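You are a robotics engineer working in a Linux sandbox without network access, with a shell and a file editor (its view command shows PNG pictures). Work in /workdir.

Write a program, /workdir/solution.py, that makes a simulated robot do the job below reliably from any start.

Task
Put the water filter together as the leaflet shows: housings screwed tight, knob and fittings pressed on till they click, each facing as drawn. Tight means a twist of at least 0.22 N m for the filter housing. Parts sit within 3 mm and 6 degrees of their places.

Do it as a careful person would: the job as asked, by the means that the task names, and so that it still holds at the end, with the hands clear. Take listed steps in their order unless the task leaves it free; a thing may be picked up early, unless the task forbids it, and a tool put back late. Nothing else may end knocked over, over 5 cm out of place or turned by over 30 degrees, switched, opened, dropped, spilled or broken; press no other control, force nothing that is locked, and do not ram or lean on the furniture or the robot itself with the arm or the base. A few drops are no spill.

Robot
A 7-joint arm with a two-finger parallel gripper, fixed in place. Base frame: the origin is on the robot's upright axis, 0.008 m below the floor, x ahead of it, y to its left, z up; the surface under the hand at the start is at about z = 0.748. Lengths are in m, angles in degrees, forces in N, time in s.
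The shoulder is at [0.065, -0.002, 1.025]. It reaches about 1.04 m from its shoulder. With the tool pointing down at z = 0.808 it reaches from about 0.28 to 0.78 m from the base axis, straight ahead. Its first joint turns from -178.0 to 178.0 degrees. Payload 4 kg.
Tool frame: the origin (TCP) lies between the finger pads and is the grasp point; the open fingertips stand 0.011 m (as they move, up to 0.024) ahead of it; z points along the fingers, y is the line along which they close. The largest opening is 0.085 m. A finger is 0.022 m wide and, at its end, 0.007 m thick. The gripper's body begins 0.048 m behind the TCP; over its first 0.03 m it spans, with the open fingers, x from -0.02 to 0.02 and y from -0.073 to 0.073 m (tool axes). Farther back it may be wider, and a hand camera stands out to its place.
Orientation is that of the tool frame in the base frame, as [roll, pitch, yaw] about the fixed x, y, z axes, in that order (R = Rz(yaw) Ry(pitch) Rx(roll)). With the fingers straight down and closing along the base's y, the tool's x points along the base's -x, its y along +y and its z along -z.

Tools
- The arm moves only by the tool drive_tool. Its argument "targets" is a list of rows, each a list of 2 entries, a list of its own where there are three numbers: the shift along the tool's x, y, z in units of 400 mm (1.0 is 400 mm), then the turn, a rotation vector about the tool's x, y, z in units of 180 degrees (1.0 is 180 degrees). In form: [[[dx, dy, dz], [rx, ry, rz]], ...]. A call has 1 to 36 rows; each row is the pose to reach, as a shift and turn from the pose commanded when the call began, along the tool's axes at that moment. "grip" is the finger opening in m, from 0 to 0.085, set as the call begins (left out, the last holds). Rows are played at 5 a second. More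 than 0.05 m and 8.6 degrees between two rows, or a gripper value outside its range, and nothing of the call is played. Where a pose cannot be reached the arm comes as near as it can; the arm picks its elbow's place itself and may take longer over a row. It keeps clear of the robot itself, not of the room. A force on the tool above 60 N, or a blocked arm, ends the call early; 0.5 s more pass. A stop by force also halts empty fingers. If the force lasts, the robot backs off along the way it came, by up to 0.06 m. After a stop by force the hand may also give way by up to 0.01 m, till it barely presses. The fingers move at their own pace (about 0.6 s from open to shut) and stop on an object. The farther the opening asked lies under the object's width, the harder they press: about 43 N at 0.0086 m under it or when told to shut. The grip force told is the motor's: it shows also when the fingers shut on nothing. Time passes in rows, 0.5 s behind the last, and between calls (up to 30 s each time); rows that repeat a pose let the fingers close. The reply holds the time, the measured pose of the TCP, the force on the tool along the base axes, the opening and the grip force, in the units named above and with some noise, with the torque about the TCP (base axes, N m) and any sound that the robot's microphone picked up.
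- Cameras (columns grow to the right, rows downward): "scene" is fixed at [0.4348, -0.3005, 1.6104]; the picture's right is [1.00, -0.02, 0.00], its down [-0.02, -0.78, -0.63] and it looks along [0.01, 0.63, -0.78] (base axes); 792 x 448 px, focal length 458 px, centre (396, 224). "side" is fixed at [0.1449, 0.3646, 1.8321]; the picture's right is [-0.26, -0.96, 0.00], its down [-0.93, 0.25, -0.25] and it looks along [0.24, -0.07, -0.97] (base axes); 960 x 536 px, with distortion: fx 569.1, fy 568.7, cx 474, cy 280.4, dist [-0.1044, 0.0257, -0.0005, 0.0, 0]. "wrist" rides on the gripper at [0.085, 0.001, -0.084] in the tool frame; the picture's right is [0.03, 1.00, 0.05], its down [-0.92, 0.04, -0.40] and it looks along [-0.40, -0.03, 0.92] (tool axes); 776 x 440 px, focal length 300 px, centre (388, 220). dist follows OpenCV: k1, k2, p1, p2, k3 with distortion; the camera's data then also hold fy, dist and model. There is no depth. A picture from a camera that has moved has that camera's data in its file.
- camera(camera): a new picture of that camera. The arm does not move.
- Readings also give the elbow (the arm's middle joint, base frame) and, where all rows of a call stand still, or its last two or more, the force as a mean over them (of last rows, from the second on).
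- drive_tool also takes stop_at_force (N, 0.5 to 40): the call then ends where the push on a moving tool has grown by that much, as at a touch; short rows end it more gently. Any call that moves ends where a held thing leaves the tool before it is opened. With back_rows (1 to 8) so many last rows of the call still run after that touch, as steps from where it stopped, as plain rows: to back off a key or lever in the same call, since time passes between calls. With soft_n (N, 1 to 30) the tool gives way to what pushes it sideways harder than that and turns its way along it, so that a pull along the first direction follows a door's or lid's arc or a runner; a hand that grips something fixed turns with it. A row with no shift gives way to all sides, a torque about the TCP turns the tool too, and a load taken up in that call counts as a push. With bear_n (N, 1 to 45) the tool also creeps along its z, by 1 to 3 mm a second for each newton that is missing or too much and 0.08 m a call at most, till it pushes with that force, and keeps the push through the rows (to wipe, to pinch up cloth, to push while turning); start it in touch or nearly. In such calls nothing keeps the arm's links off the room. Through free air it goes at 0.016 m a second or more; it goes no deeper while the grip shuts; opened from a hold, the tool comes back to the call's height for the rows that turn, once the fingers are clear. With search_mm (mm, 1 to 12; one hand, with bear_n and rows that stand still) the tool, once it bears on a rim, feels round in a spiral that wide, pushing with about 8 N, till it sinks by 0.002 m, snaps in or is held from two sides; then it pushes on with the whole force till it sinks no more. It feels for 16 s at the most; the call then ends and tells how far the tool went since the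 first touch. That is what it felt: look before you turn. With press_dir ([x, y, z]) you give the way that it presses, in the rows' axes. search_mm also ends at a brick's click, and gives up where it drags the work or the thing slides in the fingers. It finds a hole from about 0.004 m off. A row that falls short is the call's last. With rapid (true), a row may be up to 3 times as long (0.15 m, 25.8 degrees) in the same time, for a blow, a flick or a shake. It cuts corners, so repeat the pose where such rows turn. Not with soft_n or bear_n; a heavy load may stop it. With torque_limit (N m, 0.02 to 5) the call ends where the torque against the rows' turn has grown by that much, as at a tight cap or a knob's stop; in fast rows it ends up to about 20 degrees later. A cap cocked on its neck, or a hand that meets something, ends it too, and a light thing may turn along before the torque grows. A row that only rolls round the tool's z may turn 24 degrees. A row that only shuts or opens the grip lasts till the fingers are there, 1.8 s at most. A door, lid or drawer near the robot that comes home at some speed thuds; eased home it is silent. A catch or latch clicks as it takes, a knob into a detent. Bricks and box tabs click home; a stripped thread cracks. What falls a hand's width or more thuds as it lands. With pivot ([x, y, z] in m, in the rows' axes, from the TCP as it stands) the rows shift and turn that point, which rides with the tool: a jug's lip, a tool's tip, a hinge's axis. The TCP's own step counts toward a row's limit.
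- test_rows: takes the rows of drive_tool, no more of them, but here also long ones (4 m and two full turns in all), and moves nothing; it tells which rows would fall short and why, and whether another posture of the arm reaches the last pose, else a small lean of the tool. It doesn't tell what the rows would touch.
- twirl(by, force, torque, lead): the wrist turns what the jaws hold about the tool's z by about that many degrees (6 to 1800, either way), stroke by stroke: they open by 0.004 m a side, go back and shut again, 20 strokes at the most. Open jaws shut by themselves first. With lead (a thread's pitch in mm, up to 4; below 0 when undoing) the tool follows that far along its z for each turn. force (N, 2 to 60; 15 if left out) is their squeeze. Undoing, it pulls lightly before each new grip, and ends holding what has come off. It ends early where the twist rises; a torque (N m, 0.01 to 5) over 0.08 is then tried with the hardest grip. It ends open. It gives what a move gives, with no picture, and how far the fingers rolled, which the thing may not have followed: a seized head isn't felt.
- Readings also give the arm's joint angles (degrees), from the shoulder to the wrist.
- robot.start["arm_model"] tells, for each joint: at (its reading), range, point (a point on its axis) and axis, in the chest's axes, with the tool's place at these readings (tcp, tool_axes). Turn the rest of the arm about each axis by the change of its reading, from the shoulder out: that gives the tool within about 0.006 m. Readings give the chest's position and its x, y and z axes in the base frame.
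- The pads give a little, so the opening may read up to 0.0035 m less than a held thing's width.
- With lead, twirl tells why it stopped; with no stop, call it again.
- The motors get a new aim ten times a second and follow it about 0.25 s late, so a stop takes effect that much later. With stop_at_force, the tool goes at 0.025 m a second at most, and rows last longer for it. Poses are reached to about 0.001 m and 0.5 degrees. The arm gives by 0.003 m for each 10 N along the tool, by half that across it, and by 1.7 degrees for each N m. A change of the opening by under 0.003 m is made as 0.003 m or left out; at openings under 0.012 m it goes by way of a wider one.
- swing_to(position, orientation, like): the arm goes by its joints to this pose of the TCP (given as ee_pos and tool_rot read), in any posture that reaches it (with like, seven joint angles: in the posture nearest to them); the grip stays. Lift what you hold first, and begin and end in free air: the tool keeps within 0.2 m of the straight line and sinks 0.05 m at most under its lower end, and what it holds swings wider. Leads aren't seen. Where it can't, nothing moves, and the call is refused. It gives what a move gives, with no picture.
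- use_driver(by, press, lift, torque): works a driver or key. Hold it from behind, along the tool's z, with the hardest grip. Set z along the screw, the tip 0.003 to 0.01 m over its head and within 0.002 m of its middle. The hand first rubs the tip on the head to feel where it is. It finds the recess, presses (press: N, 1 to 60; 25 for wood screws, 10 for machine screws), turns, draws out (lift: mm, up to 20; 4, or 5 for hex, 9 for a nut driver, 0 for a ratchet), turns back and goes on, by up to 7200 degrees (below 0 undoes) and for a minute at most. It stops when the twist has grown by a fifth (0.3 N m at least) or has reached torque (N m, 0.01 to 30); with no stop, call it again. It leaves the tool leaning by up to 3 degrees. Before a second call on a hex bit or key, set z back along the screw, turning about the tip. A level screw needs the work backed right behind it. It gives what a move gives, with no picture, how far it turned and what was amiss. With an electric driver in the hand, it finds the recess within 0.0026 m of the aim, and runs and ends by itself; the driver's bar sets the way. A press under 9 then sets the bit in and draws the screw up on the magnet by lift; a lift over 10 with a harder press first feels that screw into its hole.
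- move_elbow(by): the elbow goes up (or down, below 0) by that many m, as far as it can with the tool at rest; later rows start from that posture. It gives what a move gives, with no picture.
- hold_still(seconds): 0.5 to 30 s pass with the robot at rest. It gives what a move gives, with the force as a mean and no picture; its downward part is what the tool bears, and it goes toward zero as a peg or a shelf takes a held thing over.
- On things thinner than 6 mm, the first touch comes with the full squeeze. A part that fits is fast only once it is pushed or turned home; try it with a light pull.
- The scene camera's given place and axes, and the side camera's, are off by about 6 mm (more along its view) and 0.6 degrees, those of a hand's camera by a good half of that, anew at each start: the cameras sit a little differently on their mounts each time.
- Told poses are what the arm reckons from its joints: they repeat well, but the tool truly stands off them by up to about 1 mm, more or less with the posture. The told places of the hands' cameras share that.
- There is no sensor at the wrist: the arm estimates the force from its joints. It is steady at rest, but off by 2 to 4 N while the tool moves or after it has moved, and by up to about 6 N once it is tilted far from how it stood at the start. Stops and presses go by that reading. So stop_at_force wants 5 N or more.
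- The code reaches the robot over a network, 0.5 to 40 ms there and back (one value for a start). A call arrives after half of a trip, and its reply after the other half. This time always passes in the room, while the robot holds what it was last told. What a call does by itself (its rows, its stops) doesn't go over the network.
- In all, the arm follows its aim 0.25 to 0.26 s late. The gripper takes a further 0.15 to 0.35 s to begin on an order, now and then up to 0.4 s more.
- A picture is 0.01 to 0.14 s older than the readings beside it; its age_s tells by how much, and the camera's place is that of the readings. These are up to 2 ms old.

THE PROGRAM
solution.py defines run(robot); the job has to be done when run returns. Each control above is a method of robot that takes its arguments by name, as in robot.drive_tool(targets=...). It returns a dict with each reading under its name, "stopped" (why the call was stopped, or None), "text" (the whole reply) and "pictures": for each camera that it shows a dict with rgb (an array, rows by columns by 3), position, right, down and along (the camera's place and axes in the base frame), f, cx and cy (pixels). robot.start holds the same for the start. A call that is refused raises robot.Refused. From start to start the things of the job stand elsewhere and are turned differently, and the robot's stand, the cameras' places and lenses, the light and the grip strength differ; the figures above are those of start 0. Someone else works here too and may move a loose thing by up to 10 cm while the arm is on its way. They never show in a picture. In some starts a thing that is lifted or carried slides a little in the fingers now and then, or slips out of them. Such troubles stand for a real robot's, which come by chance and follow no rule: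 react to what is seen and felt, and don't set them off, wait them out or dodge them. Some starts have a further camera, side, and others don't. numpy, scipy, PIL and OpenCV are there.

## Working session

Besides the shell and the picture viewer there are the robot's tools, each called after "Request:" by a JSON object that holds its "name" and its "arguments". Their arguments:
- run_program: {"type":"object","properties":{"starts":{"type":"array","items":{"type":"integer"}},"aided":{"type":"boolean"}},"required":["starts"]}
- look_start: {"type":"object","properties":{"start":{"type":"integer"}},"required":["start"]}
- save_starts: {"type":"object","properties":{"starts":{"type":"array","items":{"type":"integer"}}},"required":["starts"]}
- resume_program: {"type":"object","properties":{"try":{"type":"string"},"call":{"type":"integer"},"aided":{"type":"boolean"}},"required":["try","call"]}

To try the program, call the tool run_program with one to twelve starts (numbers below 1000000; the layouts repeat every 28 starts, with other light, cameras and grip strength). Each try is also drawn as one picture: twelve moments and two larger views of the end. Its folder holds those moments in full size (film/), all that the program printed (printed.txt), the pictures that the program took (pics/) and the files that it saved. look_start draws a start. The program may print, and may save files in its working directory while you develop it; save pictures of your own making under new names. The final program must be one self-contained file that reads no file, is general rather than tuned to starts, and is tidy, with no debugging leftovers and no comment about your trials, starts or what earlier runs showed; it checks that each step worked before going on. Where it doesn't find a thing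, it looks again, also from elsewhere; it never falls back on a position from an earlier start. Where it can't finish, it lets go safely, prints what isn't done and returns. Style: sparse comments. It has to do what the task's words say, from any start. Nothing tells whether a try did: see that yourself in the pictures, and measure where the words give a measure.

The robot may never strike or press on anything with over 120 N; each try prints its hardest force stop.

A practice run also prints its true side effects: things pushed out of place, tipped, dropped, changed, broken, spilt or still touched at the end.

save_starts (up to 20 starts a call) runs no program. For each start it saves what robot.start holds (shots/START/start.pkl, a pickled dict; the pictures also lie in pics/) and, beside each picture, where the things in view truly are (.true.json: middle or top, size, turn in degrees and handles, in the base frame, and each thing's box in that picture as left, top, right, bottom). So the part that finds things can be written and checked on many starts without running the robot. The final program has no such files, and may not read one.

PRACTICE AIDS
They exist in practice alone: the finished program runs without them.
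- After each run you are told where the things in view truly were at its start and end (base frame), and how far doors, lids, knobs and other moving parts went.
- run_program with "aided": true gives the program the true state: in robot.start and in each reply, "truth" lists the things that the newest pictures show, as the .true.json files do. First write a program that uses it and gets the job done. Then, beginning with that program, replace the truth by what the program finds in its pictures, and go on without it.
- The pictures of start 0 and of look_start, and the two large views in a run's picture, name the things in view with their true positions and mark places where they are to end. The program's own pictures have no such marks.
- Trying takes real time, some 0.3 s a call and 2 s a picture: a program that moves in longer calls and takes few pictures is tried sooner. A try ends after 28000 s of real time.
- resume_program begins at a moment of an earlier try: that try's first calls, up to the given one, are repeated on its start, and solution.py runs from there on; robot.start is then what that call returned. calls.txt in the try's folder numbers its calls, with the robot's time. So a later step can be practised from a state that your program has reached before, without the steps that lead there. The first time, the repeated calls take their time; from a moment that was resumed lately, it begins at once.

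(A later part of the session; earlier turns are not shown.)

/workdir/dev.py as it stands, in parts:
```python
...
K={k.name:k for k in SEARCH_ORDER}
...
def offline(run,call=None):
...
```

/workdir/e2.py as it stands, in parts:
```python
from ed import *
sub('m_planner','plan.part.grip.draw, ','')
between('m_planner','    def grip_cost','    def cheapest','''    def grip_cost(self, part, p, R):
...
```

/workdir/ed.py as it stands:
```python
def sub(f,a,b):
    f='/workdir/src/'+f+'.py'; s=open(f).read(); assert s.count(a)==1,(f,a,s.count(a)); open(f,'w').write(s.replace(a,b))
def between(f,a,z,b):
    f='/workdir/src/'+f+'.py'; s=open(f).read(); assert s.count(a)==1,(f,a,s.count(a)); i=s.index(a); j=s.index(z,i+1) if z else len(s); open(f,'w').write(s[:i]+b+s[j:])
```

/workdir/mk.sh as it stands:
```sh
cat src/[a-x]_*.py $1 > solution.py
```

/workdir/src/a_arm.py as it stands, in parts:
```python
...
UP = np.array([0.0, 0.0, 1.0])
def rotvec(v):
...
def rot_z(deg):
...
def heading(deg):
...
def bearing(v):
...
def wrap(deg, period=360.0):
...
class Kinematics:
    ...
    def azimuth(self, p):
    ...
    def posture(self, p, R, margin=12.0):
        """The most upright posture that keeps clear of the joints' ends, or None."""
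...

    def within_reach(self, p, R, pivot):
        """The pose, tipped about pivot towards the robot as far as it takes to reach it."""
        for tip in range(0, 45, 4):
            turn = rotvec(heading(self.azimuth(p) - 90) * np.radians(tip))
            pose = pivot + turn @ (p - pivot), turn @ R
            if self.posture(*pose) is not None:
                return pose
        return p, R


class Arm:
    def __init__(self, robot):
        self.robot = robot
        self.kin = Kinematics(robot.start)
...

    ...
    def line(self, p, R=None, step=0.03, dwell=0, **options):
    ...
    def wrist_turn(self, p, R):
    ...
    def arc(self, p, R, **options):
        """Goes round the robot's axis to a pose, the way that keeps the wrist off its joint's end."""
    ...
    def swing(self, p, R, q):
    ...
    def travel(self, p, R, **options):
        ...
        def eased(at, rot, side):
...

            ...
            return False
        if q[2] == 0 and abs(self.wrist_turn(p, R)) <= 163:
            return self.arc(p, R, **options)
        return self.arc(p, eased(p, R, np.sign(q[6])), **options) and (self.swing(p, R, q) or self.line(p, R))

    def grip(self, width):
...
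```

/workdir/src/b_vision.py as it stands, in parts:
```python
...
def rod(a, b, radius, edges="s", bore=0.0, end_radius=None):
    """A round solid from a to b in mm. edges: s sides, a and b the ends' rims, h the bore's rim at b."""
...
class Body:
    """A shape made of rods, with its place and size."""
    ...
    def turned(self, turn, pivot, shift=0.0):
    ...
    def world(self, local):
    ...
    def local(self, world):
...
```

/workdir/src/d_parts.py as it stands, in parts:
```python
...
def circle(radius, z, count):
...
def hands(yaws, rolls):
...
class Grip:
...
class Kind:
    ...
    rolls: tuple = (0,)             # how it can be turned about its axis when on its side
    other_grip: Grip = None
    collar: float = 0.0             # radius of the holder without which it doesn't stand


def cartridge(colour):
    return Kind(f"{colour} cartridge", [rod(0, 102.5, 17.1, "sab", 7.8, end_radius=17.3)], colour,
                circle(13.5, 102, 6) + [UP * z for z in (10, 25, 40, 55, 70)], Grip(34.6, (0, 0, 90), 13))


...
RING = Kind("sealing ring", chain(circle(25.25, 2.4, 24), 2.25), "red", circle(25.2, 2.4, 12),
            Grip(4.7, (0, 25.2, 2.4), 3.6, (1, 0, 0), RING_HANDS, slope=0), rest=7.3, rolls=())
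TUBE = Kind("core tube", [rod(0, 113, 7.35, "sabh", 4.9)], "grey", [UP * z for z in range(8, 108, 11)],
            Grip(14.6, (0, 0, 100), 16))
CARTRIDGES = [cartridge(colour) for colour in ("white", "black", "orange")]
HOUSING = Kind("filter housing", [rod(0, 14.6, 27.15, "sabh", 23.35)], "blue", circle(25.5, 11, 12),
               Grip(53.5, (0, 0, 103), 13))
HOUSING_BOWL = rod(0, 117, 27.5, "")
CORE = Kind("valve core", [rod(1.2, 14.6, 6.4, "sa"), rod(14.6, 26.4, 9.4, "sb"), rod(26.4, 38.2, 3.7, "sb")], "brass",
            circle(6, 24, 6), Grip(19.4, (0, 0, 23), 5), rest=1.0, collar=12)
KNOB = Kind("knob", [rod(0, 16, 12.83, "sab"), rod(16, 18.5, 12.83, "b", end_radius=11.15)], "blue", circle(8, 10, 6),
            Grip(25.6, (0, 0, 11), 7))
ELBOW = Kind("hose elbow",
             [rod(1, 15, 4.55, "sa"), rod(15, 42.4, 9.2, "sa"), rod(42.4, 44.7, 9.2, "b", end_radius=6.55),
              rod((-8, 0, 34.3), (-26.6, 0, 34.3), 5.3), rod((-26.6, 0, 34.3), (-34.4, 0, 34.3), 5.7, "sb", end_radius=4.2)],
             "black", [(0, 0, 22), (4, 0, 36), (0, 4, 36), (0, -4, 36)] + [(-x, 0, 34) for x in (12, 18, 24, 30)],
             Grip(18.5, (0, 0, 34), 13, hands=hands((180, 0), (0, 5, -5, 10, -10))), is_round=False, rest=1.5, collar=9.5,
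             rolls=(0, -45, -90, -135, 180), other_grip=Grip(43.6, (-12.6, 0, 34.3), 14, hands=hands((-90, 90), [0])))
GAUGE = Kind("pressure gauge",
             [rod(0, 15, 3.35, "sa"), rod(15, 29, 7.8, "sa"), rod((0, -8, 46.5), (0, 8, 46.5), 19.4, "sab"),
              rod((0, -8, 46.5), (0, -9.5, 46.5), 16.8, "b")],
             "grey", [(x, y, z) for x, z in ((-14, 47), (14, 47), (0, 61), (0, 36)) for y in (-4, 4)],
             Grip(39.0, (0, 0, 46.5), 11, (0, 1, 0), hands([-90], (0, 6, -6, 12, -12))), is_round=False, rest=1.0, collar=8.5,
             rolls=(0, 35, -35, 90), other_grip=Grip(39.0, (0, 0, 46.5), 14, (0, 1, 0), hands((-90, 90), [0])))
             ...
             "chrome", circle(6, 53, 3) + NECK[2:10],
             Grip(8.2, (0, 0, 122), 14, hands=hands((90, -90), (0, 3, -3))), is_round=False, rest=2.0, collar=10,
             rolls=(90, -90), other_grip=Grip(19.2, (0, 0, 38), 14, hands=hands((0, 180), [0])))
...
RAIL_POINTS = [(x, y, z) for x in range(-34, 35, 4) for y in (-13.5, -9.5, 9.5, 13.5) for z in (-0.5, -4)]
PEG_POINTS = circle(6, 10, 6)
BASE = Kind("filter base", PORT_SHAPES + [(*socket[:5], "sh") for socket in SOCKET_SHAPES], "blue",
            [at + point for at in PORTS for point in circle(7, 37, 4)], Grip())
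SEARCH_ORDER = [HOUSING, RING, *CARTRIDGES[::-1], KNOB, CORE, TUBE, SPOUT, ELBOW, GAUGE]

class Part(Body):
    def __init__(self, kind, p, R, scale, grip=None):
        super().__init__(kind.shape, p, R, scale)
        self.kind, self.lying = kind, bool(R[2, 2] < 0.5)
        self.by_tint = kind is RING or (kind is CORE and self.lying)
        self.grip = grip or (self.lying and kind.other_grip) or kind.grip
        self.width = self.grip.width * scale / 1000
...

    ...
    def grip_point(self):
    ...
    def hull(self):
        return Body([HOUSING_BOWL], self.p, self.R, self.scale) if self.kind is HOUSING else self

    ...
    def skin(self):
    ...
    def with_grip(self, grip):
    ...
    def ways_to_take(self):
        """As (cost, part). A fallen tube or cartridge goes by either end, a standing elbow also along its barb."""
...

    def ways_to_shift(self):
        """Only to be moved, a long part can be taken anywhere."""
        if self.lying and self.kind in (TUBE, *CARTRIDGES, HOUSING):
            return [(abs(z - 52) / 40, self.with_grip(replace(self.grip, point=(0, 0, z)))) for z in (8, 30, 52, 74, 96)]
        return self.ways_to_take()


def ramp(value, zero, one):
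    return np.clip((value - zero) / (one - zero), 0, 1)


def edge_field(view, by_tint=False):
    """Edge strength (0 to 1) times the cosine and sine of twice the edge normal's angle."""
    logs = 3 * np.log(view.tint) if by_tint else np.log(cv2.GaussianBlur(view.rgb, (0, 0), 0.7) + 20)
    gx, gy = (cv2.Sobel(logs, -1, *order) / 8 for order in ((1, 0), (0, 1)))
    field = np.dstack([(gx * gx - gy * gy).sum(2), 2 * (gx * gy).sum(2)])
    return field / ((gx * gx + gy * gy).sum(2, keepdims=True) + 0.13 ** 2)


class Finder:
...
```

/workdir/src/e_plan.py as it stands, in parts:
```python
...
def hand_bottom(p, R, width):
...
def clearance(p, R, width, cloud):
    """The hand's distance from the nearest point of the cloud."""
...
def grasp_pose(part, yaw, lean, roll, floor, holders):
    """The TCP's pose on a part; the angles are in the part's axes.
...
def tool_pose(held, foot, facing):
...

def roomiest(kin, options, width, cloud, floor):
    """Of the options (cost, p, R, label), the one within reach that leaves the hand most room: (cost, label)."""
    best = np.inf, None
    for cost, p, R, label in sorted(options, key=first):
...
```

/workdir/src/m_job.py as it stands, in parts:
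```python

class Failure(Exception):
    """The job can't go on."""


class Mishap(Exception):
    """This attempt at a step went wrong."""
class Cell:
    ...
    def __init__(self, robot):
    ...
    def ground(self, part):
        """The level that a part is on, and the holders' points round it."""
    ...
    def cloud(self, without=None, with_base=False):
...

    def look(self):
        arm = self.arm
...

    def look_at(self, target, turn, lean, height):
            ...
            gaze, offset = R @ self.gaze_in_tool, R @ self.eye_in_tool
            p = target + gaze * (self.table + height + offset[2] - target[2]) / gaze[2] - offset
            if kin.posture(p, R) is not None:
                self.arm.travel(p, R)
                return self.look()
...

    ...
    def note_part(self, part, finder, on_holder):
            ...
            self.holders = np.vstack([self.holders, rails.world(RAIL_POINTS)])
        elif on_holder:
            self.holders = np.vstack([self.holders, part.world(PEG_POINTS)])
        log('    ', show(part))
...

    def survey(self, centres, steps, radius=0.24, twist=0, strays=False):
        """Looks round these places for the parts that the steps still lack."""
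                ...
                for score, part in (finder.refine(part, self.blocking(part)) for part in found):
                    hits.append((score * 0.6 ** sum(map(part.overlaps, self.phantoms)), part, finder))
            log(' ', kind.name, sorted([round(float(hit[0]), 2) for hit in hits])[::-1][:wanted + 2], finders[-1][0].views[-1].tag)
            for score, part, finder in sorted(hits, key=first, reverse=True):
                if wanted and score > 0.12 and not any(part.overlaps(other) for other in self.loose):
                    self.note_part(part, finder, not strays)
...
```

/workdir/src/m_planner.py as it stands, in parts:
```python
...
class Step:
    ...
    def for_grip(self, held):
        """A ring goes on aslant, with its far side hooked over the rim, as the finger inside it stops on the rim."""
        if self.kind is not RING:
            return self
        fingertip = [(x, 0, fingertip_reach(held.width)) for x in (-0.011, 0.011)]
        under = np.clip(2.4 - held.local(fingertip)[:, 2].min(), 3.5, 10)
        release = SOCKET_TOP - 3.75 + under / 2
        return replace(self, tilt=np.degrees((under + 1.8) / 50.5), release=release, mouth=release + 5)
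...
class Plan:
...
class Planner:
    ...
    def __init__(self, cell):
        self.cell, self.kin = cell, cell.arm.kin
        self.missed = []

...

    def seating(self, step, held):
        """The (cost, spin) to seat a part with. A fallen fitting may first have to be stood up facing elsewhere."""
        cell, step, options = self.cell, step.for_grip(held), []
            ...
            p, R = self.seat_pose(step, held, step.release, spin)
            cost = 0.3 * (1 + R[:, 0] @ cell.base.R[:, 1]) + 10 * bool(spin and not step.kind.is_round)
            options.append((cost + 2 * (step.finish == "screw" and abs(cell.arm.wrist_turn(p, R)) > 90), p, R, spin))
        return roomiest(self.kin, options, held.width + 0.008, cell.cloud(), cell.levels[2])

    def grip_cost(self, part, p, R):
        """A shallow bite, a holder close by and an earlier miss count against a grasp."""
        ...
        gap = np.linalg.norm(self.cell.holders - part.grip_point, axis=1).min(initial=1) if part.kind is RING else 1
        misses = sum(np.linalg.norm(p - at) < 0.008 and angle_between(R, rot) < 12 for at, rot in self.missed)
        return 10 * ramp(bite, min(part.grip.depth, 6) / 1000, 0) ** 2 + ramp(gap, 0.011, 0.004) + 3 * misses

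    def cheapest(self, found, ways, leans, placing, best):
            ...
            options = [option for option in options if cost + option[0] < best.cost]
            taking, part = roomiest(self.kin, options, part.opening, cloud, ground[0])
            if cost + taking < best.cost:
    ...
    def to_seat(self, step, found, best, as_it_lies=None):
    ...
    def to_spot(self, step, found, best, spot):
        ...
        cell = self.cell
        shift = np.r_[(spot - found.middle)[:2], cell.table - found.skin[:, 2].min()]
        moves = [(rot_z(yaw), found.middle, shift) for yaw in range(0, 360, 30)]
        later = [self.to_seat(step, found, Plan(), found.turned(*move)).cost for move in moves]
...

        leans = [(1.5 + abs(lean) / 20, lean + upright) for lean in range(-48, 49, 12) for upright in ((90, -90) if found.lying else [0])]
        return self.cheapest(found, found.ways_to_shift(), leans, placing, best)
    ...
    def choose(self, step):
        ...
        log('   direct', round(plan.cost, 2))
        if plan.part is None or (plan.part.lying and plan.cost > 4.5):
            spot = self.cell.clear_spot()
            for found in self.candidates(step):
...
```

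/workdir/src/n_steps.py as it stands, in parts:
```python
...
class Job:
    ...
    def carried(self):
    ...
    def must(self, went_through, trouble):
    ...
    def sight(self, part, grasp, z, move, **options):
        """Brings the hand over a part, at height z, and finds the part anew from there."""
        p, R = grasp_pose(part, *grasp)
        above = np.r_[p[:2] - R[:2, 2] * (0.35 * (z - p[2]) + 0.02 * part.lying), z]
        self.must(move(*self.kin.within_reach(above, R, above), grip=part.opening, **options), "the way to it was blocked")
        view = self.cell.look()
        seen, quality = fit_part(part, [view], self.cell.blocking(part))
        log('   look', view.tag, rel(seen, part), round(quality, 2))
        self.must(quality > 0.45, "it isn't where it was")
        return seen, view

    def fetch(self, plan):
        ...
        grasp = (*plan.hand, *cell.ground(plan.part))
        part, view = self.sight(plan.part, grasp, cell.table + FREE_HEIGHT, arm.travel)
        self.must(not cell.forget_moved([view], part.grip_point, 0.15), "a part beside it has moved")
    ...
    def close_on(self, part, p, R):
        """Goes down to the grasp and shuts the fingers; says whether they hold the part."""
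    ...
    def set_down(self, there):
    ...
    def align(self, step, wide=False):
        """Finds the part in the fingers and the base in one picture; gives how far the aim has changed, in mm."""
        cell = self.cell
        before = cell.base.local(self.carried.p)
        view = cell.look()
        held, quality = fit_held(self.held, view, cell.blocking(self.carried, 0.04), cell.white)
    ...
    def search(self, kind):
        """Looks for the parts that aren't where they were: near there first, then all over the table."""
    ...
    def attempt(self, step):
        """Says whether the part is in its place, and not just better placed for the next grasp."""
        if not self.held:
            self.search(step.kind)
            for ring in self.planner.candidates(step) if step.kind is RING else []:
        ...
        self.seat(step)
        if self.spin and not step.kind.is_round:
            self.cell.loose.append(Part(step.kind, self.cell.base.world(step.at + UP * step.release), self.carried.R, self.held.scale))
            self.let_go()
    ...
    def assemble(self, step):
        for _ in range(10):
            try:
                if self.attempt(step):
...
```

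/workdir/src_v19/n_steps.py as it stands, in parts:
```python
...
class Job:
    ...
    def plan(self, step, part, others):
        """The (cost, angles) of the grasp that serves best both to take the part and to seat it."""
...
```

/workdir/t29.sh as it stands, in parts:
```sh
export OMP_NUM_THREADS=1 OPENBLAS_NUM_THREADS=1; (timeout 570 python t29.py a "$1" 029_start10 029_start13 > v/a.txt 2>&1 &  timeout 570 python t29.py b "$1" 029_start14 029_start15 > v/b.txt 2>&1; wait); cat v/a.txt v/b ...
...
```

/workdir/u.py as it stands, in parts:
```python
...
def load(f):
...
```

View /workdir/v/z.png

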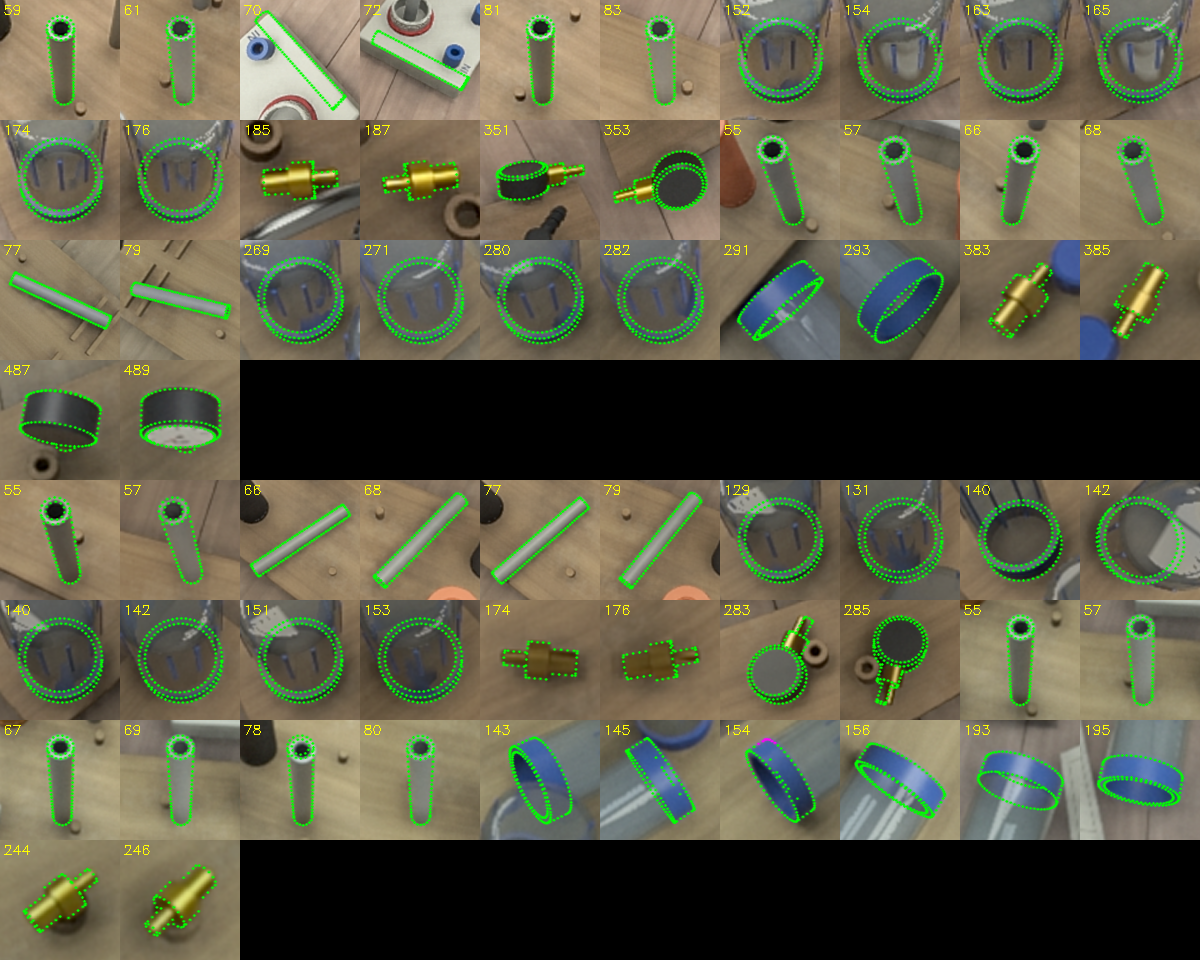

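```bash
cd /workdir && cat > e5.py <<'E'
from ed import *
sub('d_parts','HOUSING_BOWL = rod(0, 117, 27.5, "")\n','HOUSING_HULL, HOUSING_BOWL = rod(0, 117, 27.5, ""), rod(14.6, 105, 26.75, "s", 26.75)\n')
sub('d_parts','''        super().__init__(kind.shape, p, R, scale)
        self.kind, self.lying = kind, bool(R[2, 2] < 0.5)
''','''        self.kind, self.lying = kind, bool(R[2, 2] < 0.5)
        super().__init__(kind.shape + [HOUSING_BOWL] * (kind is HOUSING and self.lying), p, R, scale)
''')
sub('d_parts','Body([HOUSING_BOWL]','Body([HOUSING_HULL]')
sub('m_job',"score * 0.6 ** sum(map(part.overlaps, self.phantoms)), part","score * self.trust(part), part")
sub('m_job','    def survey(','''    def trust(self, part):
        """The base's grey edges can pass for a fallen part, and so can whatever did before."""
        at_base = part.lying and part.kind.colour in COLOURLESS and (np.abs(self.base.local(part.middle)[:2]) < (142, 74)).all()
        return (0.4 if at_base else 1) * 0.6 ** sum(map(part.overlaps, self.phantoms))

    def survey(''')
sub('d_parts','SEARCH_ORDER =','COLOURLESS = ("grey", "black", "white", "chrome")\nSEARCH_ORDER =')
E
python e5.py; sh t29.sh 'valve|gauge|housing|tube|elbow|spout|cartr' | cut -c1-80 | awk '!/ t[0-5]\.[0-9]\)/'
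```

```text
10 473 orange cartridge [] 125 4s
10 805 valve core [0.43, 0.43, 0.23] 188 (687,39,770.6 y97 t84.4) 6s
10 1344 pressure gauge [0.59, 0.49, 0.48] 354 (755,256,774.8 y99 t100.1) 16s
10 1381 spout [0.25, 0.25, 0.23] 364 (743,-19,762.7 y-99 t86.1) 30s
10 1748 hose elbow [0.52, 0.52, 0.37] 401 (690,78,771.8 y13 t90.1) 16s
13 304 core tube [0.52, 0.52, 0.52] 80 (226,698,768.4 y139 t84.3) 14s
13 1180 filter housing [0.36, 0.36, 0.26] 294 (712,-24,777.4 y33 t89.9) 20s
13 1487 valve core [0.36, 0.36, 0.35] 386 (696,123,774.6 y154 t90.1) 9s
13 1868 hose elbow [0.12, 0.12, 0.11] 501 (851,303,757.0 y152 t89.6) 18s
14 258 core tube [0.52, 0.52, 0.39] 69 (303,582,752.6 y13 t89.5) 12s
14 304 core tube [0.39, 0.39, 0.39] 80 (300,583,752.1 y19 t89.3) 12s
14 404 black cartridge [0.53, 0.53, 0.53] 103 (268,500,766.4 y173 t90.3) 14s
14 809 valve core [0.42, 0.42, 0.41] 177 (651,83,755.6 y-84 t81.3) 7s
14 1169 pressure gauge [0.43, 0.43, 0.42] 286 (630,184,759.1 y167 t91.9) 16s
14 1262 spout [0.21, 0.21, 0.19] 301 (766,32,741.8 y-178 t89.2) 31s
14 1477 hose elbow [0.43, 0.43, 0.31] 367 (591,198,742.0 y128 t90.3) 16s
15 354 white cartridge [0.63, 0.63, 0.63] 92 (11,572,764.3 y160 t90.1) 14s
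15 693 filter housing [0.33, 0.33, 0.3] 157 (506,291,773.8 y146 t90.6) 22s
15 913 filter housing [0.28, 0.28, 0.28] 196 (247,737,758.7 y52 t90.0) 19s
15 1080 valve core [0.37, 0.37, 0.2] 247 (587,337,769.5 y156 t85.6) 9s
15 1409 spout [0.12, 0.1, 0.08] 351 34s
15 1477 hose elbow [0.14, 0.12, 0.12] 373 (664,583,747.7 y73 t89.7) 18s
```

```bash
cd /workdir && python - <<'E'
from ed import *
sub('m_job',"if wanted and score > 0.12 and","if wanted and score > (0.17 if kind in (TUBE, ELBOW, GAUGE) else 0.125) and")
E
cp v/a.pkl v/fa.pkl; cp v/b.pkl v/fb.pkl; cat > t30.py <<'E'
from dev import *
import dev,re
res={**pickle.load(open('v/fa.pkl','rb')),**pickle.load(open('v/fb.pkl','rb'))}
dev.log=lambda *a: print(*a,end=' ')
for (run,call),l in res.items():
    for name,p,R in l[:1]:
        if R[2,2]>0.5 or not re.search(sys.argv[1],name) or call in (1868,) or (run[-2:],call)==('15',1477): continue
        job=offline(run,call); c=job.cell; part=Part(K[name],p,R,c.base.scale); c.loose=[x for x in c.loose if x.kind is not part.kind]+[part]
        c.clear_spot=lambda: c.base.world([0,160,0]); t=time.time()
        print(run[-2:],call,name,end=' ')
        try: job.planner.choose([s for s in job.todo if s.kind is part.kind][0])
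        except Failure as f: print('FAIL',end=' ')
        print('%ds'%(time.time()-t))
E
timeout 570 python t30.py 'valve|elbow|gauge|spout|hous' | tr -s ' ' | cut -c1-200
```

```text
10 805 valve core direct inf later [ inf inf inf 7.5 4.1 14.2 inf inf inf 4. 3.8 9.8] FAIL 2s
10 1344 pressure gauge direct inf later [inf inf inf inf inf inf inf inf inf inf inf inf] FAIL 0s
10 1381 spout direct 10.61 later [14.3 10.6 10.6 18.2 inf inf inf inf 10.6 inf inf inf] plan 10.61 (180, 48, 0) (0, 0, 38) 0 (743,-19,762.7 y-99 t86.1) 50 5s
10 1748 hose elbow direct inf later [13.9 19.3 inf inf inf inf 5. inf inf inf inf inf] FAIL 0s
13 1180 filter housing direct inf later [0.5 1.4 inf inf inf inf 1. 4. inf inf 2.4 0.4] plan 2.08 (0, -90, 0) (0, 0, 52) -6 (712,-24,777.4 y27 t89.9) (524,543,777.0 y27 t89.9) 3s
13 1487 valve core direct 20.18 later [ inf inf 16. 5.1 inf inf inf 3.9 4. inf inf inf] plan 20.18 (0, -56, 0) (0, 0, 23) 179 (696,123,774.6 y-26 t90.1) 210 2s
14 809 valve core direct 3.63 plan 3.63 (0, 32, 0) (0, 0, 23) 139 (651,83,755.6 y54 t81.3) 280 0s
14 1169 pressure gauge direct 2.73 plan 2.73 (-90, 40, 0) (0, 0, 46.5) 0 (630,184,759.1 y167 t91.9) 0 0s
14 1262 spout direct 11.13 later [ inf 10.6 inf inf inf inf inf 20. 13.2 inf inf inf] plan 11.13 (180, 48, 0) (0, 0, 38) 0 (766,32,741.8 y-178 t89.2) 100 2s
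14 1477 hose elbow direct inf later [inf inf inf inf inf inf inf inf inf inf inf inf] FAIL 0s
15 581 filter housing direct inf later [inf inf inf 1. 0.4 2.5 inf inf 1.5 0.5 1.4 inf] plan 2.09 (0, -90, 0) (0, 0, 52) 1 (506,292,774.5 y147 t90.3) (279,676,760.3 y57 t90.3) 2s
15 693 filter housing direct inf later [inf inf inf 0.9 0.4 8.3 inf inf 2.1 0.5 1.4 inf] plan 2.28 (0, 90, 0) (0, 0, 52) -178 (506,291,773.8 y-32 t90.6) (278,677,760.9 y-122 t90.6) 2s
15 913 filter housing direct 0.41 plan 0.41 (0, 48, 0) (0, 0, 103) -177 (247,737,758.7 y-125 t90.0) 350 0s
15 1080 valve core direct inf later [inf inf inf 4.3 6.3 inf inf inf 5. 4.4 inf inf] plan 13.35 (0, -138, 0) (0, 0, 23) -155 (587,337,769.5 y1 t85.6) (345,636,739.7 y91 t85.6) 2s
```

```bash
cd /workdir && cat > e5.py <<'E'
from ed import *
between('d_parts','    def ways_to_shift','def ramp','''    def ways_to_shift(self):
        """Only to be moved, a fallen part can be taken from above at several places along its axis."""
        if not self.lying:
            return self.ways_to_take()
        above = bearing(self.R[2])
        yaws = [above + side + off for off in ([0] if self.kind.is_round else (0, 20, -20)) for side in (0, 180)]
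        width, *heights = self.kind.shank
        return [(0.3 * rank, self.with_grip(Grip(width, (0, 0, z), 9, hands=hands(yaws, [0]), slope=0)))
                for rank, z in enumerate(heights)]

    def laid_flat(self):
        """The smallest turn that brings it to rest on a level top."""
        if not self.lying:
            return rotvec(np.cross(self.R[:, 2], UP))
        level = rot_z(bearing(self.R[:, 2]) + 90) @ rotvec([np.pi / 2, 0, 0]) @ rot_z(self.kind.rolls[0])
        return max((level @ rot_z(roll) @ self.R.T for roll in range(0, 360, 2 if self.kind.is_round else 180)), key=np.trace)


''')
sub('d_parts',"    other_grip: Grip = None\n","    other_grip: Grip = None\n    shank: tuple = ()               # a width, and the heights at which it can be pinched\n")
sub('d_parts',"Grip(34.6, (0, 0, 90), 13))","Grip(34.6, (0, 0, 90), 13),\n                shank=(34.6, 52, 30, 74, 8, 96))")
sub('d_parts',"Grip(14.6, (0, 0, 100), 16))","Grip(14.6, (0, 0, 100), 16), shank=(14.6, 56, 32, 80, 8, 104))")
sub('d_parts',"Grip(53.5, (0, 0, 103), 13))","Grip(53.5, (0, 0, 103), 13), shank=(53.5, 56, 32, 80, 8, 102))")
sub('d_parts',"rest=1.0, collar=12)","rest=1.0, collar=12, shank=(19.4, 20.5, 15, 26))")
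sub('d_parts',"Grip(25.6, (0, 0, 11), 7))","Grip(25.6, (0, 0, 11), 7), shank=(25.6, 8, 2, 15))")
sub('d_parts',"collar=9.5,","collar=9.5, shank=(18.5, 16),")
sub('d_parts',"collar=8.5,","collar=8.5, shank=(15.6, 15.5),")
sub('d_parts',"collar=10,","collar=10, shank=(19.2, 42, 30, 18),")
sub('d_parts',"PEG_POINTS = circle(6, 10, 6)\n","")
sub('m_job','''        elif on_holder:
            self.holders = np.vstack([self.holders, part.world(PEG_POINTS)])''','''        elif on_holder and (part.kind.collar or part.kind is TUBE):
            self.holders = np.vstack([self.holders, part.world(circle(part.kind.collar or 5, 12, 12))])''')
between('e_plan','\n\ndef roomiest',None,'')
sub('m_planner','    def seating(','''    def roomiest(self, options, width, cloud, floor):
        """Of the options (cost, p, R, label), the one within reach that leaves the hand most room: (cost, label)."""
        best = np.inf, None
        for cost, p, R, label in sorted(options, key=first):
            if cost >= best[0]:
                break
            if R[2, 2] > -0.5 or hand_bottom(p, R, width) < floor - 0.001:
                continue
            if np.linalg.norm(self.cell.overhang(p - 0.38 * R[:, 2])) > np.linalg.norm(self.cell.overhang(p)) + 0.02:
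                continue
            near = cloud[np.linalg.norm((cloud - p + 0.1 * R[:, 2])[:, :2], axis=1) < 0.22]
            gap = min(clearance(p + UP * z, R, width, near) for z in (0, 0.05))
            cost += 8 * ramp(gap, 0.014, 0) ** 2
            q = self.kin.posture(p + UP * 0.025, R) if gap > 0.0005 and cost < best[0] else None
            if q is not None and self.kin.posture(p, R) is not None:
                cost += 0.3 * ramp(abs(q[6]), 60, 160) + 0.7 * bool(q[2]) + ramp(q[3], 30, 8)
                best = min(best, (cost, label), key=first)
        return best

    def seating(''')
sub('m_planner','return roomiest(self.kin, options, held','return self.roomiest(options, held')
sub('m_planner','= roomiest(self.kin, options','= self.roomiest(options')
sub('m_planner','return roomiest(self.kin, options','return self.roomiest(options')
sub('m_planner','10 * bool(spin and not step.kind.is_round)','abs(wrap(spin)) / 90 * (not step.kind.is_round)')
sub('m_planner','A fallen fitting may first have to be stood up facing elsewhere.','A fallen fitting is only stood up in its port, facing any way.')
sub('m_planner','''        shift = np.r_[(spot - found.middle)[:2], cell.table - found.skin[:, 2].min()]
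        moves = [(rot_z(yaw), found.middle, shift) for yaw in range(0, 360, 30)]''','''        flat = found.laid_flat()
        shift = np.r_[(spot - found.middle)[:2], cell.table - found.turned(flat, found.middle).skin[:, 2].min()]
        moves = [(rot_z(yaw) @ flat, found.middle, shift) for yaw in range(0, 360, 20)]''')
sub('m_planner','''        if plan.part is None or (plan.part.lying and plan.cost > 4.5):
            spot''','''        if plan.part is None or (plan.part.lying and plan.cost > 6):
            spot''')
sub('m_planner','''        """A ring goes on aslant, with its far side hooked over the rim, as the finger inside it stops on the rim."""
        if self.kind is not RING:
            return self
''','''        """A ring goes on aslant, with its far side hooked over the rim, as the finger inside it stops on the rim."""
        if held.lying and not self.kind.is_round:
            return replace(self, finish="stand", release=self.seat + 4)
        if self.kind is not RING:
            return self
''')
sub('m_job','    def look(self):','''    def overhang(self, point):
        """How far a point is outside the work area, beyond which there may be walls."""
        off = np.zeros(3) if self.base is None else (point - self.base.p) * [1, 1, 0]
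        return off * (1 - WORK_RADIUS / max(np.linalg.norm(off), WORK_RADIUS))

    def look(self):''')
sub('m_job','''/ gaze[2] - offset
''','''/ gaze[2] - offset
            p = p - max(self.overhang(p + offset), self.overhang(p - 0.31 * R[:, 2]), key=np.linalg.norm)
''')
sub('m_job','\n\nclass Failure','\n\nWORK_RADIUS = 0.5\n\n\nclass Failure')
between('a_arm','    def within_reach','class Arm','''    def within_reach(self, p, R, pivot):
        """The pose, tipped about pivot towards the robot or upright as far as it takes to reach it."""
        for tip in range(0, 45, 4):
            for axis in (heading(self.azimuth(p) - 90), np.cross(UP, R[:, 2])):
                turn = rotvec(axis * np.radians(tip))
                pose = pivot + turn @ (p - pivot), turn @ R
                if self.posture(*pose) is not None:
                    return pose
        return p, R


''')
sub('a_arm','''        if q[2] == 0 and abs(self.wrist_turn(p, R)) <= 163:
            return self.arc(p, R, **options)
        return self.arc(p, eased(p, R, np.sign(q[6])), **options) and (self.swing(p, R, q) or self.line(p, R))
''','''        plain = q[2] == 0 and abs(self.wrist_turn(p, R)) <= 163
        if self.arc(p, R if plain else eased(p, R, np.sign(q[6])), **options) and plain:
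            return True
        return not self.reply["stopped"] and (self.swing(p, R, q) or self.line(p, R))
''')
sub('n_steps','''        self.must(move(*self.kin.within_reach(above, R, above), grip=part.opening, **options), "the way to it was blocked")
''','''        self.must(move(*self.kin.within_reach(above, R, above), grip=part.opening, **options), "the way to it was blocked")
''')
sub('n_steps','''        self.must(quality > 0.45, "it isn't where it was")
''','''        if quality < 0.45:
            self.cell.phantoms.append(part)
            raise Mishap("it isn't where it was")
''')
sub('n_steps','''        part, view = self.sight(plan.part, grasp, cell.table''','''        self.planner.tried.append(grasp_pose(plan.part, *grasp))
        part, view = self.sight(plan.part, grasp, cell.table''')
sub('n_steps','''        p, R = grasp_pose(part, *grasp)
        if not self.close_on(part, p, R):
            self.planner.missed.append((p, R))
            raise Mishap("the grip missed it")
''','''        self.must(self.close_on(part, *grasp_pose(part, *grasp)), "the grip missed it")
        self.planner.tried.pop()
''')
sub('m_planner','self.missed = []','self.tried = []     # grasps that came to nothing')
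sub('m_planner','in self.missed)','in self.tried)')
sub('m_planner','+ 3 * misses','+ misses ** 2')
between('n_steps','        if self.spin and not step.kind.is_round','            self.cell.loose.append(Part(step','        if step.finish == "stand":\n')
sub('n_steps','step.at + UP * step.release), self.carried.R, self.held.scale))','step.at + UP * (step.seat + 1.5)),\n                                        self.cell.base.R @ rot_z(self.spin), self.held.scale))')
sub('n_steps','''        if not self.held:
            self.search(step.kind)''','''        if self.held and self.held.lying:
            self.set_down(self.taken_from)
        if not self.held:
            self.search(step.kind)''')
sub('n_steps','for _ in range(10):\n            try','for _ in range(14):\n            try')
E
python e5.py; grep -n "stopped" runs/029_start14/log.txt | grep "out of reach" | head -2 | cut -c1-300; timeout 570 python t30.py 'valve|elbow|gauge|spout|tube' | tr -s ' ' | sed 's/later \[.*\]//' | cut -c1-200
```

```text
10 805 valve core direct inf  plan 18.64 (90.55103520395963, -90, 0) (0, 0, 20.5) 177 (687,39,770.6 y-85 t84.4) (620,339,756.8 y17 t90.0) 5s
10 1344 pressure gauge direct inf  FAIL 1s
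10 1381 spout direct 1.63 plan 1.63 (180, 56, 0) (0, 0, 38) 0 (743,-19,762.7 y-99 t86.1) 40 0s
10 1748 hose elbow direct inf  plan 7.35 (-103.02940412902066, 90, 0) (0, 0, 16) 0 (690,78,771.8 y13 t90.1) (639,343,756.0 y33 t90.0) 1s
13 304 core tube direct inf  plan 3.73 (94.31009514731252, -90, 0) (0, 0, 32) 180 (226,698,768.4 y-40 t84.3) (559,430,754.9 y0 t90.0) 5s
13 1487 valve core direct 20.18  plan 7.27 (90.03552105117524, -78, 0) (0, 0, 15) -180 (696,123,774.6 y-25 t90.1) (553,511,757.7 y-165 t90.0) 5s
14 258 core tube direct 3.78 plan 3.78 (0, 40, 0) (0, 0, 100) 49 (303,582,752.6 y63 t89.5) 260 0s
14 304 core tube direct 3.22 plan 3.22 (0, 48, 0) (0, 0, 100) 111 (300,583,752.1 y130 t89.3) 280 0s
14 809 valve core direct 3.63 plan 3.63 (0, 32, 0) (0, 0, 23) 139 (651,83,755.6 y54 t81.3) 280 0s
14 1169 pressure gauge direct 1.53 plan 1.53 (-90, 48, 0) (0, 0, 46.5) 0 (630,184,759.1 y167 t91.9) 340 0s
14 1262 spout direct inf  plan 2.84 (-177.1974307187284, 90, 0) (0, 0, 42) 0 (766,32,741.8 y-178 t89.2) (607,490,743.8 y-135 t90.0) 1s
14 1477 hose elbow direct inf  FAIL 0s
15 1080 valve core direct inf  plan 5.83 (89.60123545371403, -90, 0) (0, 0, 20.5) 179 (587,337,769.5 y-23 t85.6) (346,639,740.9 y76 t90.0) 5s
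```

```bash
cd /workdir && timeout 570 python t30.py 'elbow|gauge' | tr -s ' ' | cut -c1-200; cat > t31.py <<'E'
from dev import *
res={**pickle.load(open('v/fa.pkl','rb')),**pickle.load(open('v/fb.pkl','rb'))}
for run,call in (('029_start10',1344),('029_start14',1477)):
    name,p,R=res[run,call][0]
    job=offline(run,call); c=job.cell; part=Part(K[name],p,R,c.base.scale)
    for _,w in part.ways_to_shift():
        for yaw,roll in w.grip.hands:
            for lean in (90,-90):
                g=c.ground(w); p,R=grasp_pose(w,yaw,lean,0,*g)
                if R[2,2]<0: print(round(yaw),lean,round(R[2,2],2),round(job.planner.grip_cost(w,p,R),1),round(1000*clearance(p,R,w.opening,c.cloud(None,True)),1),(w.grip_point[2]-g[0]).round(4),(g[0]-c.table).round(3),job.kin.posture(p,R) is not None)
E
python t31.py
```

```text
10 1344 pressure gauge direct inf later [inf inf inf inf 0.4 0.4 1.8 inf inf inf inf inf inf inf 0.7 3.5 inf inf] FAIL 1s
10 1748 hose elbow direct inf later [ inf 0.3 inf inf inf inf inf inf 14.8 0.3 0.3 inf inf inf inf inf inf inf] plan 7.35 (-103.02940412902066, 90, 0) (0, 0, 16) 0 (690,78,771.8 y13 t90.1) (639,343,75
14 1169 pressure gauge direct 1.53 plan 1.53 (-90, 48, 0) (0, 0, 46.5) 0 (630,184,759.1 y167 t91.9) 340 0s
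14 1477 hose elbow direct inf later [inf inf inf inf inf 1.7 inf inf inf inf inf inf inf 1.7 inf inf inf inf] FAIL 0s
-126 90 -0.98 0.0 17.5 0.0249 0.0 True
54 -90 -0.98 0.0 17.5 0.0249 0.0 True
-106 90 -0.93 0.0 21.2 0.0249 0.0 True
74 -90 -0.93 0.0 21.2 0.0249 0.0 True
-146 90 -0.93 0.0 4.4 0.0249 0.0 True
34 -90 -0.93 0.0 4.4 0.0249 0.0 True
129 90 -1.0 0.0 0.0 0.0074 0.0 True
309 -90 -1.0 0.0 0.0 0.0074 0.0 True
149 90 -0.94 inf 0.0 0.0074 0.0 True
329 -90 -0.94 inf 0.0 0.0074 0.0 True
109 90 -0.94 inf 0.0 0.0074 0.0 True
289 -90 -0.94 inf 0.0 0.0074 0.0 True
```

```bash
cd /workdir && cat > e5.py <<'E'
from ed import *
between('m_planner','        flat = found.laid_flat()','        leans = [(1.5','''        def move(turn):
            return turn, found.middle, np.r_[(spot - found.middle)[:2], cell.table - found.turned(turn, found.middle).skin[:, 2].min()]

        def placing(part, held):
            laid = [(cost, part.turned(*motion)) for cost, motion in moves]
            options = [(cost, *tool_pose(held, there.p, there.R), there) for cost, there in laid]
            return self.roomiest(options, part.opening, cell.cloud(found, with_base=True), cell.table)

        moves = []
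        for turn in map(rot_z, range(0, 360, 20)):
            flat = move(turn @ found.laid_flat())
            later = self.to_seat(step, found, Plan(), found.turned(*flat)).cost
            moves += [(later, flat), (later + 1, move(turn))]
''')
sub('m_planner','''        cell = self.cell
        def move''','''        cell = self.cell

        def move''')
E
python e5.py; timeout 570 python t30.py 'gauge' | tr -s ' ' | cut -c1-200; cat rep.py; sh mk.sh
```

```text
10 1344 pressure gauge direct inf plan 2.97 (-126.38363984313686, 90, 0) (0, 0, 15.5) 0 (755,256,774.8 y99 t100.1) (606,392,774.2 y179 t100.1) 1s
14 1169 pressure gauge direct 1.53 plan 1.53 (-90, 48, 0) (0, 0, 46.5) 0 (630,184,759.1 y167 t91.9) 340 0s
# rep.py RUN : one compact line for each start and step
import sys,glob,re
for d in sorted(glob.glob(f'runs/{sys.argv[1]}*'),key=lambda d:int(d.split('start')[1])):
    L=open(d+'/log.txt').read().split('\n'); steps=[]; head=[]
    for l in L:
        if re.match(r'[a-z ]+ [\d.]+ call \d+',l): steps.append([l])
        elif steps: steps[-1].append(l)
        else: head.append(l)
    print('##',d[5:],head[0][:48] if head else '',open(d+'/printed.txt').read().strip().replace('\n',' | ')[-260:])
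    out=[]
    for s in steps:
        g=lambda k:[l.strip() for l in s if l.strip().startswith(k)]
        w=s[0].split(); o=(w[0][:3] if 'cartr' in s[0] else w[-4][:3])+'@'+w[-1]
        n=len(g('down')); o+=' d%d'%n if n>1 else ''
        if g('ring push'): o+=' push%d'%(len(g('ring push'))//2)
        if g('push'): o+=' F'+','.join(l.split(' F ')[1].split()[2].split('.')[0]+('c' if 'snap' in l else '') for l in g('push'))
        t=[l.split() for l in s if re.match(r' +\d+ T ',l)]
        if t: o+=' %s°'%t[-1][0]+(' '+g('twist')[-1][6:] if g('twist') else '')
        o+=''.join(' s'+'/'.join(l.split()[2:]) for l in g('slide'))+''.join(' sq'+l.split()[1] for l in g('square'))+''.join(' '+l for l in g('tube') if float(l.split()[1])<.65)+''.join(' '+l for l in g('HEARD'))
        q=[float(l.split()[-1]) for l in g('look')]
        if q and min(q)<.62: o+=' look%.2f'%min(q)
        for c in g('check'):
            v=[float(x) for x in re.split('[,/]',c.split()[2])]; q=float(c.split()[-1])
            if q<.5 or max(map(abs,v[:3]))>2.2 or max(map(abs,v[3:]))>2.5: o+=' ['+c[6:]+']'
        if g('truth') and g('check'):
            t=g('truth')[-1]; tilt=int(t.split('tilt')[1].split()[0])
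            if tilt>1 or w[-4] in('housing','elbow','gauge','core'): o+=' {'+('y'+t.split('yaw')[1].split()[0]+' ' if w[-4] in('elbow','gauge') else '')+('t%d '%tilt if tilt else '')+'z'+t.split('[')[-1].split()[0]+'}'
        o+=''.join(' !'+l[7:] for l in g('MISHAP'))+' DOUBT'*len(g('DOUBT'))+' refused'*len(g('refused'))
        if ' ' in o: out.append(o)
    print('; '.join(out))
```

```bash
cd /workdir && sed -i "s/^SEED = .*/SEED = 1; PROB = {'': 0.0, 'sing': 0.5, 'core': 1, 'knob': 1, 'lbow': 1, 'auge': 1, 'pout': 1}; HEIGHT = (0.03, 0.11)/" fz.py && sh mk.sh fz.py && python -c "import solution" && cat rp.py
```

```text
import sys,glob,re
for d in sorted(glob.glob(f'runs/{sys.argv[1]}*')):
    out=[]
    for l in open(d+'/log.txt'):
        w=l.split()
        if not w: continue
        if l[0]!=' ' and ' call ' in l: out.append([l.split(' call')[0].split()[-2][:4]+'@'+w[-1]]); nd=0
        elif not out: continue
        elif w[0]=='DROP': out[-1].append('v')
        elif w[0]=='plan':
            t=float(re.findall(r' t([\d.]+)',l)[0]); hand=re.findall(r'\(.*?\)',l)
            if t>6 or float(w[1])>4 or len(hand)>3: out[-1].append('[%s t%d %s%s]'%(w[1],t,hand[0].replace(' ','')[1:-1],' aside'*(len(hand)>3)))
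        elif w[0] in('MISHAP','FAILURE') and w[1]!='dropped': out[-1].append('!'+' '.join(w[1:]).replace('it ','').replace('the ','')+'!'*(w[0]=='FAILURE'))
        elif w[0]=='gone': out[-1].append('gone:'+','.join(x[:7] for x in re.findall(r"\('([a-z ]+)'",l)))
        elif w[0]=='HEARD' and ('thud' not in l or len(sys.argv)>2): out[-1].append(' '.join(w[2:]))
        elif w[0]=='down':
            nd+=1
            if nd>2: out[-1]=[x for x in out[-1] if not re.fullmatch(r'd\d+',x)]+['d%d'%nd]
        elif w[:2]==['ring','push']: out[-1].append('p')
        elif w[0]=='grip' and out[-1][0][:4]=='ring' and float(w[w.index('w')+1])<5.5: out[-1].append('w'+w[w.index('w')+1])
        elif w[:2]==['on','top']: out[-1].append('top')
    print('##',d[5:],'; '.join(' '.join(o) for o in out if o[1:] not in ([],['v'])))
    print('  ',[l.strip()[:110] for l in open(d+'/printed.txt') if l[:3] in('The','Sto') or 'Error' in l])
```

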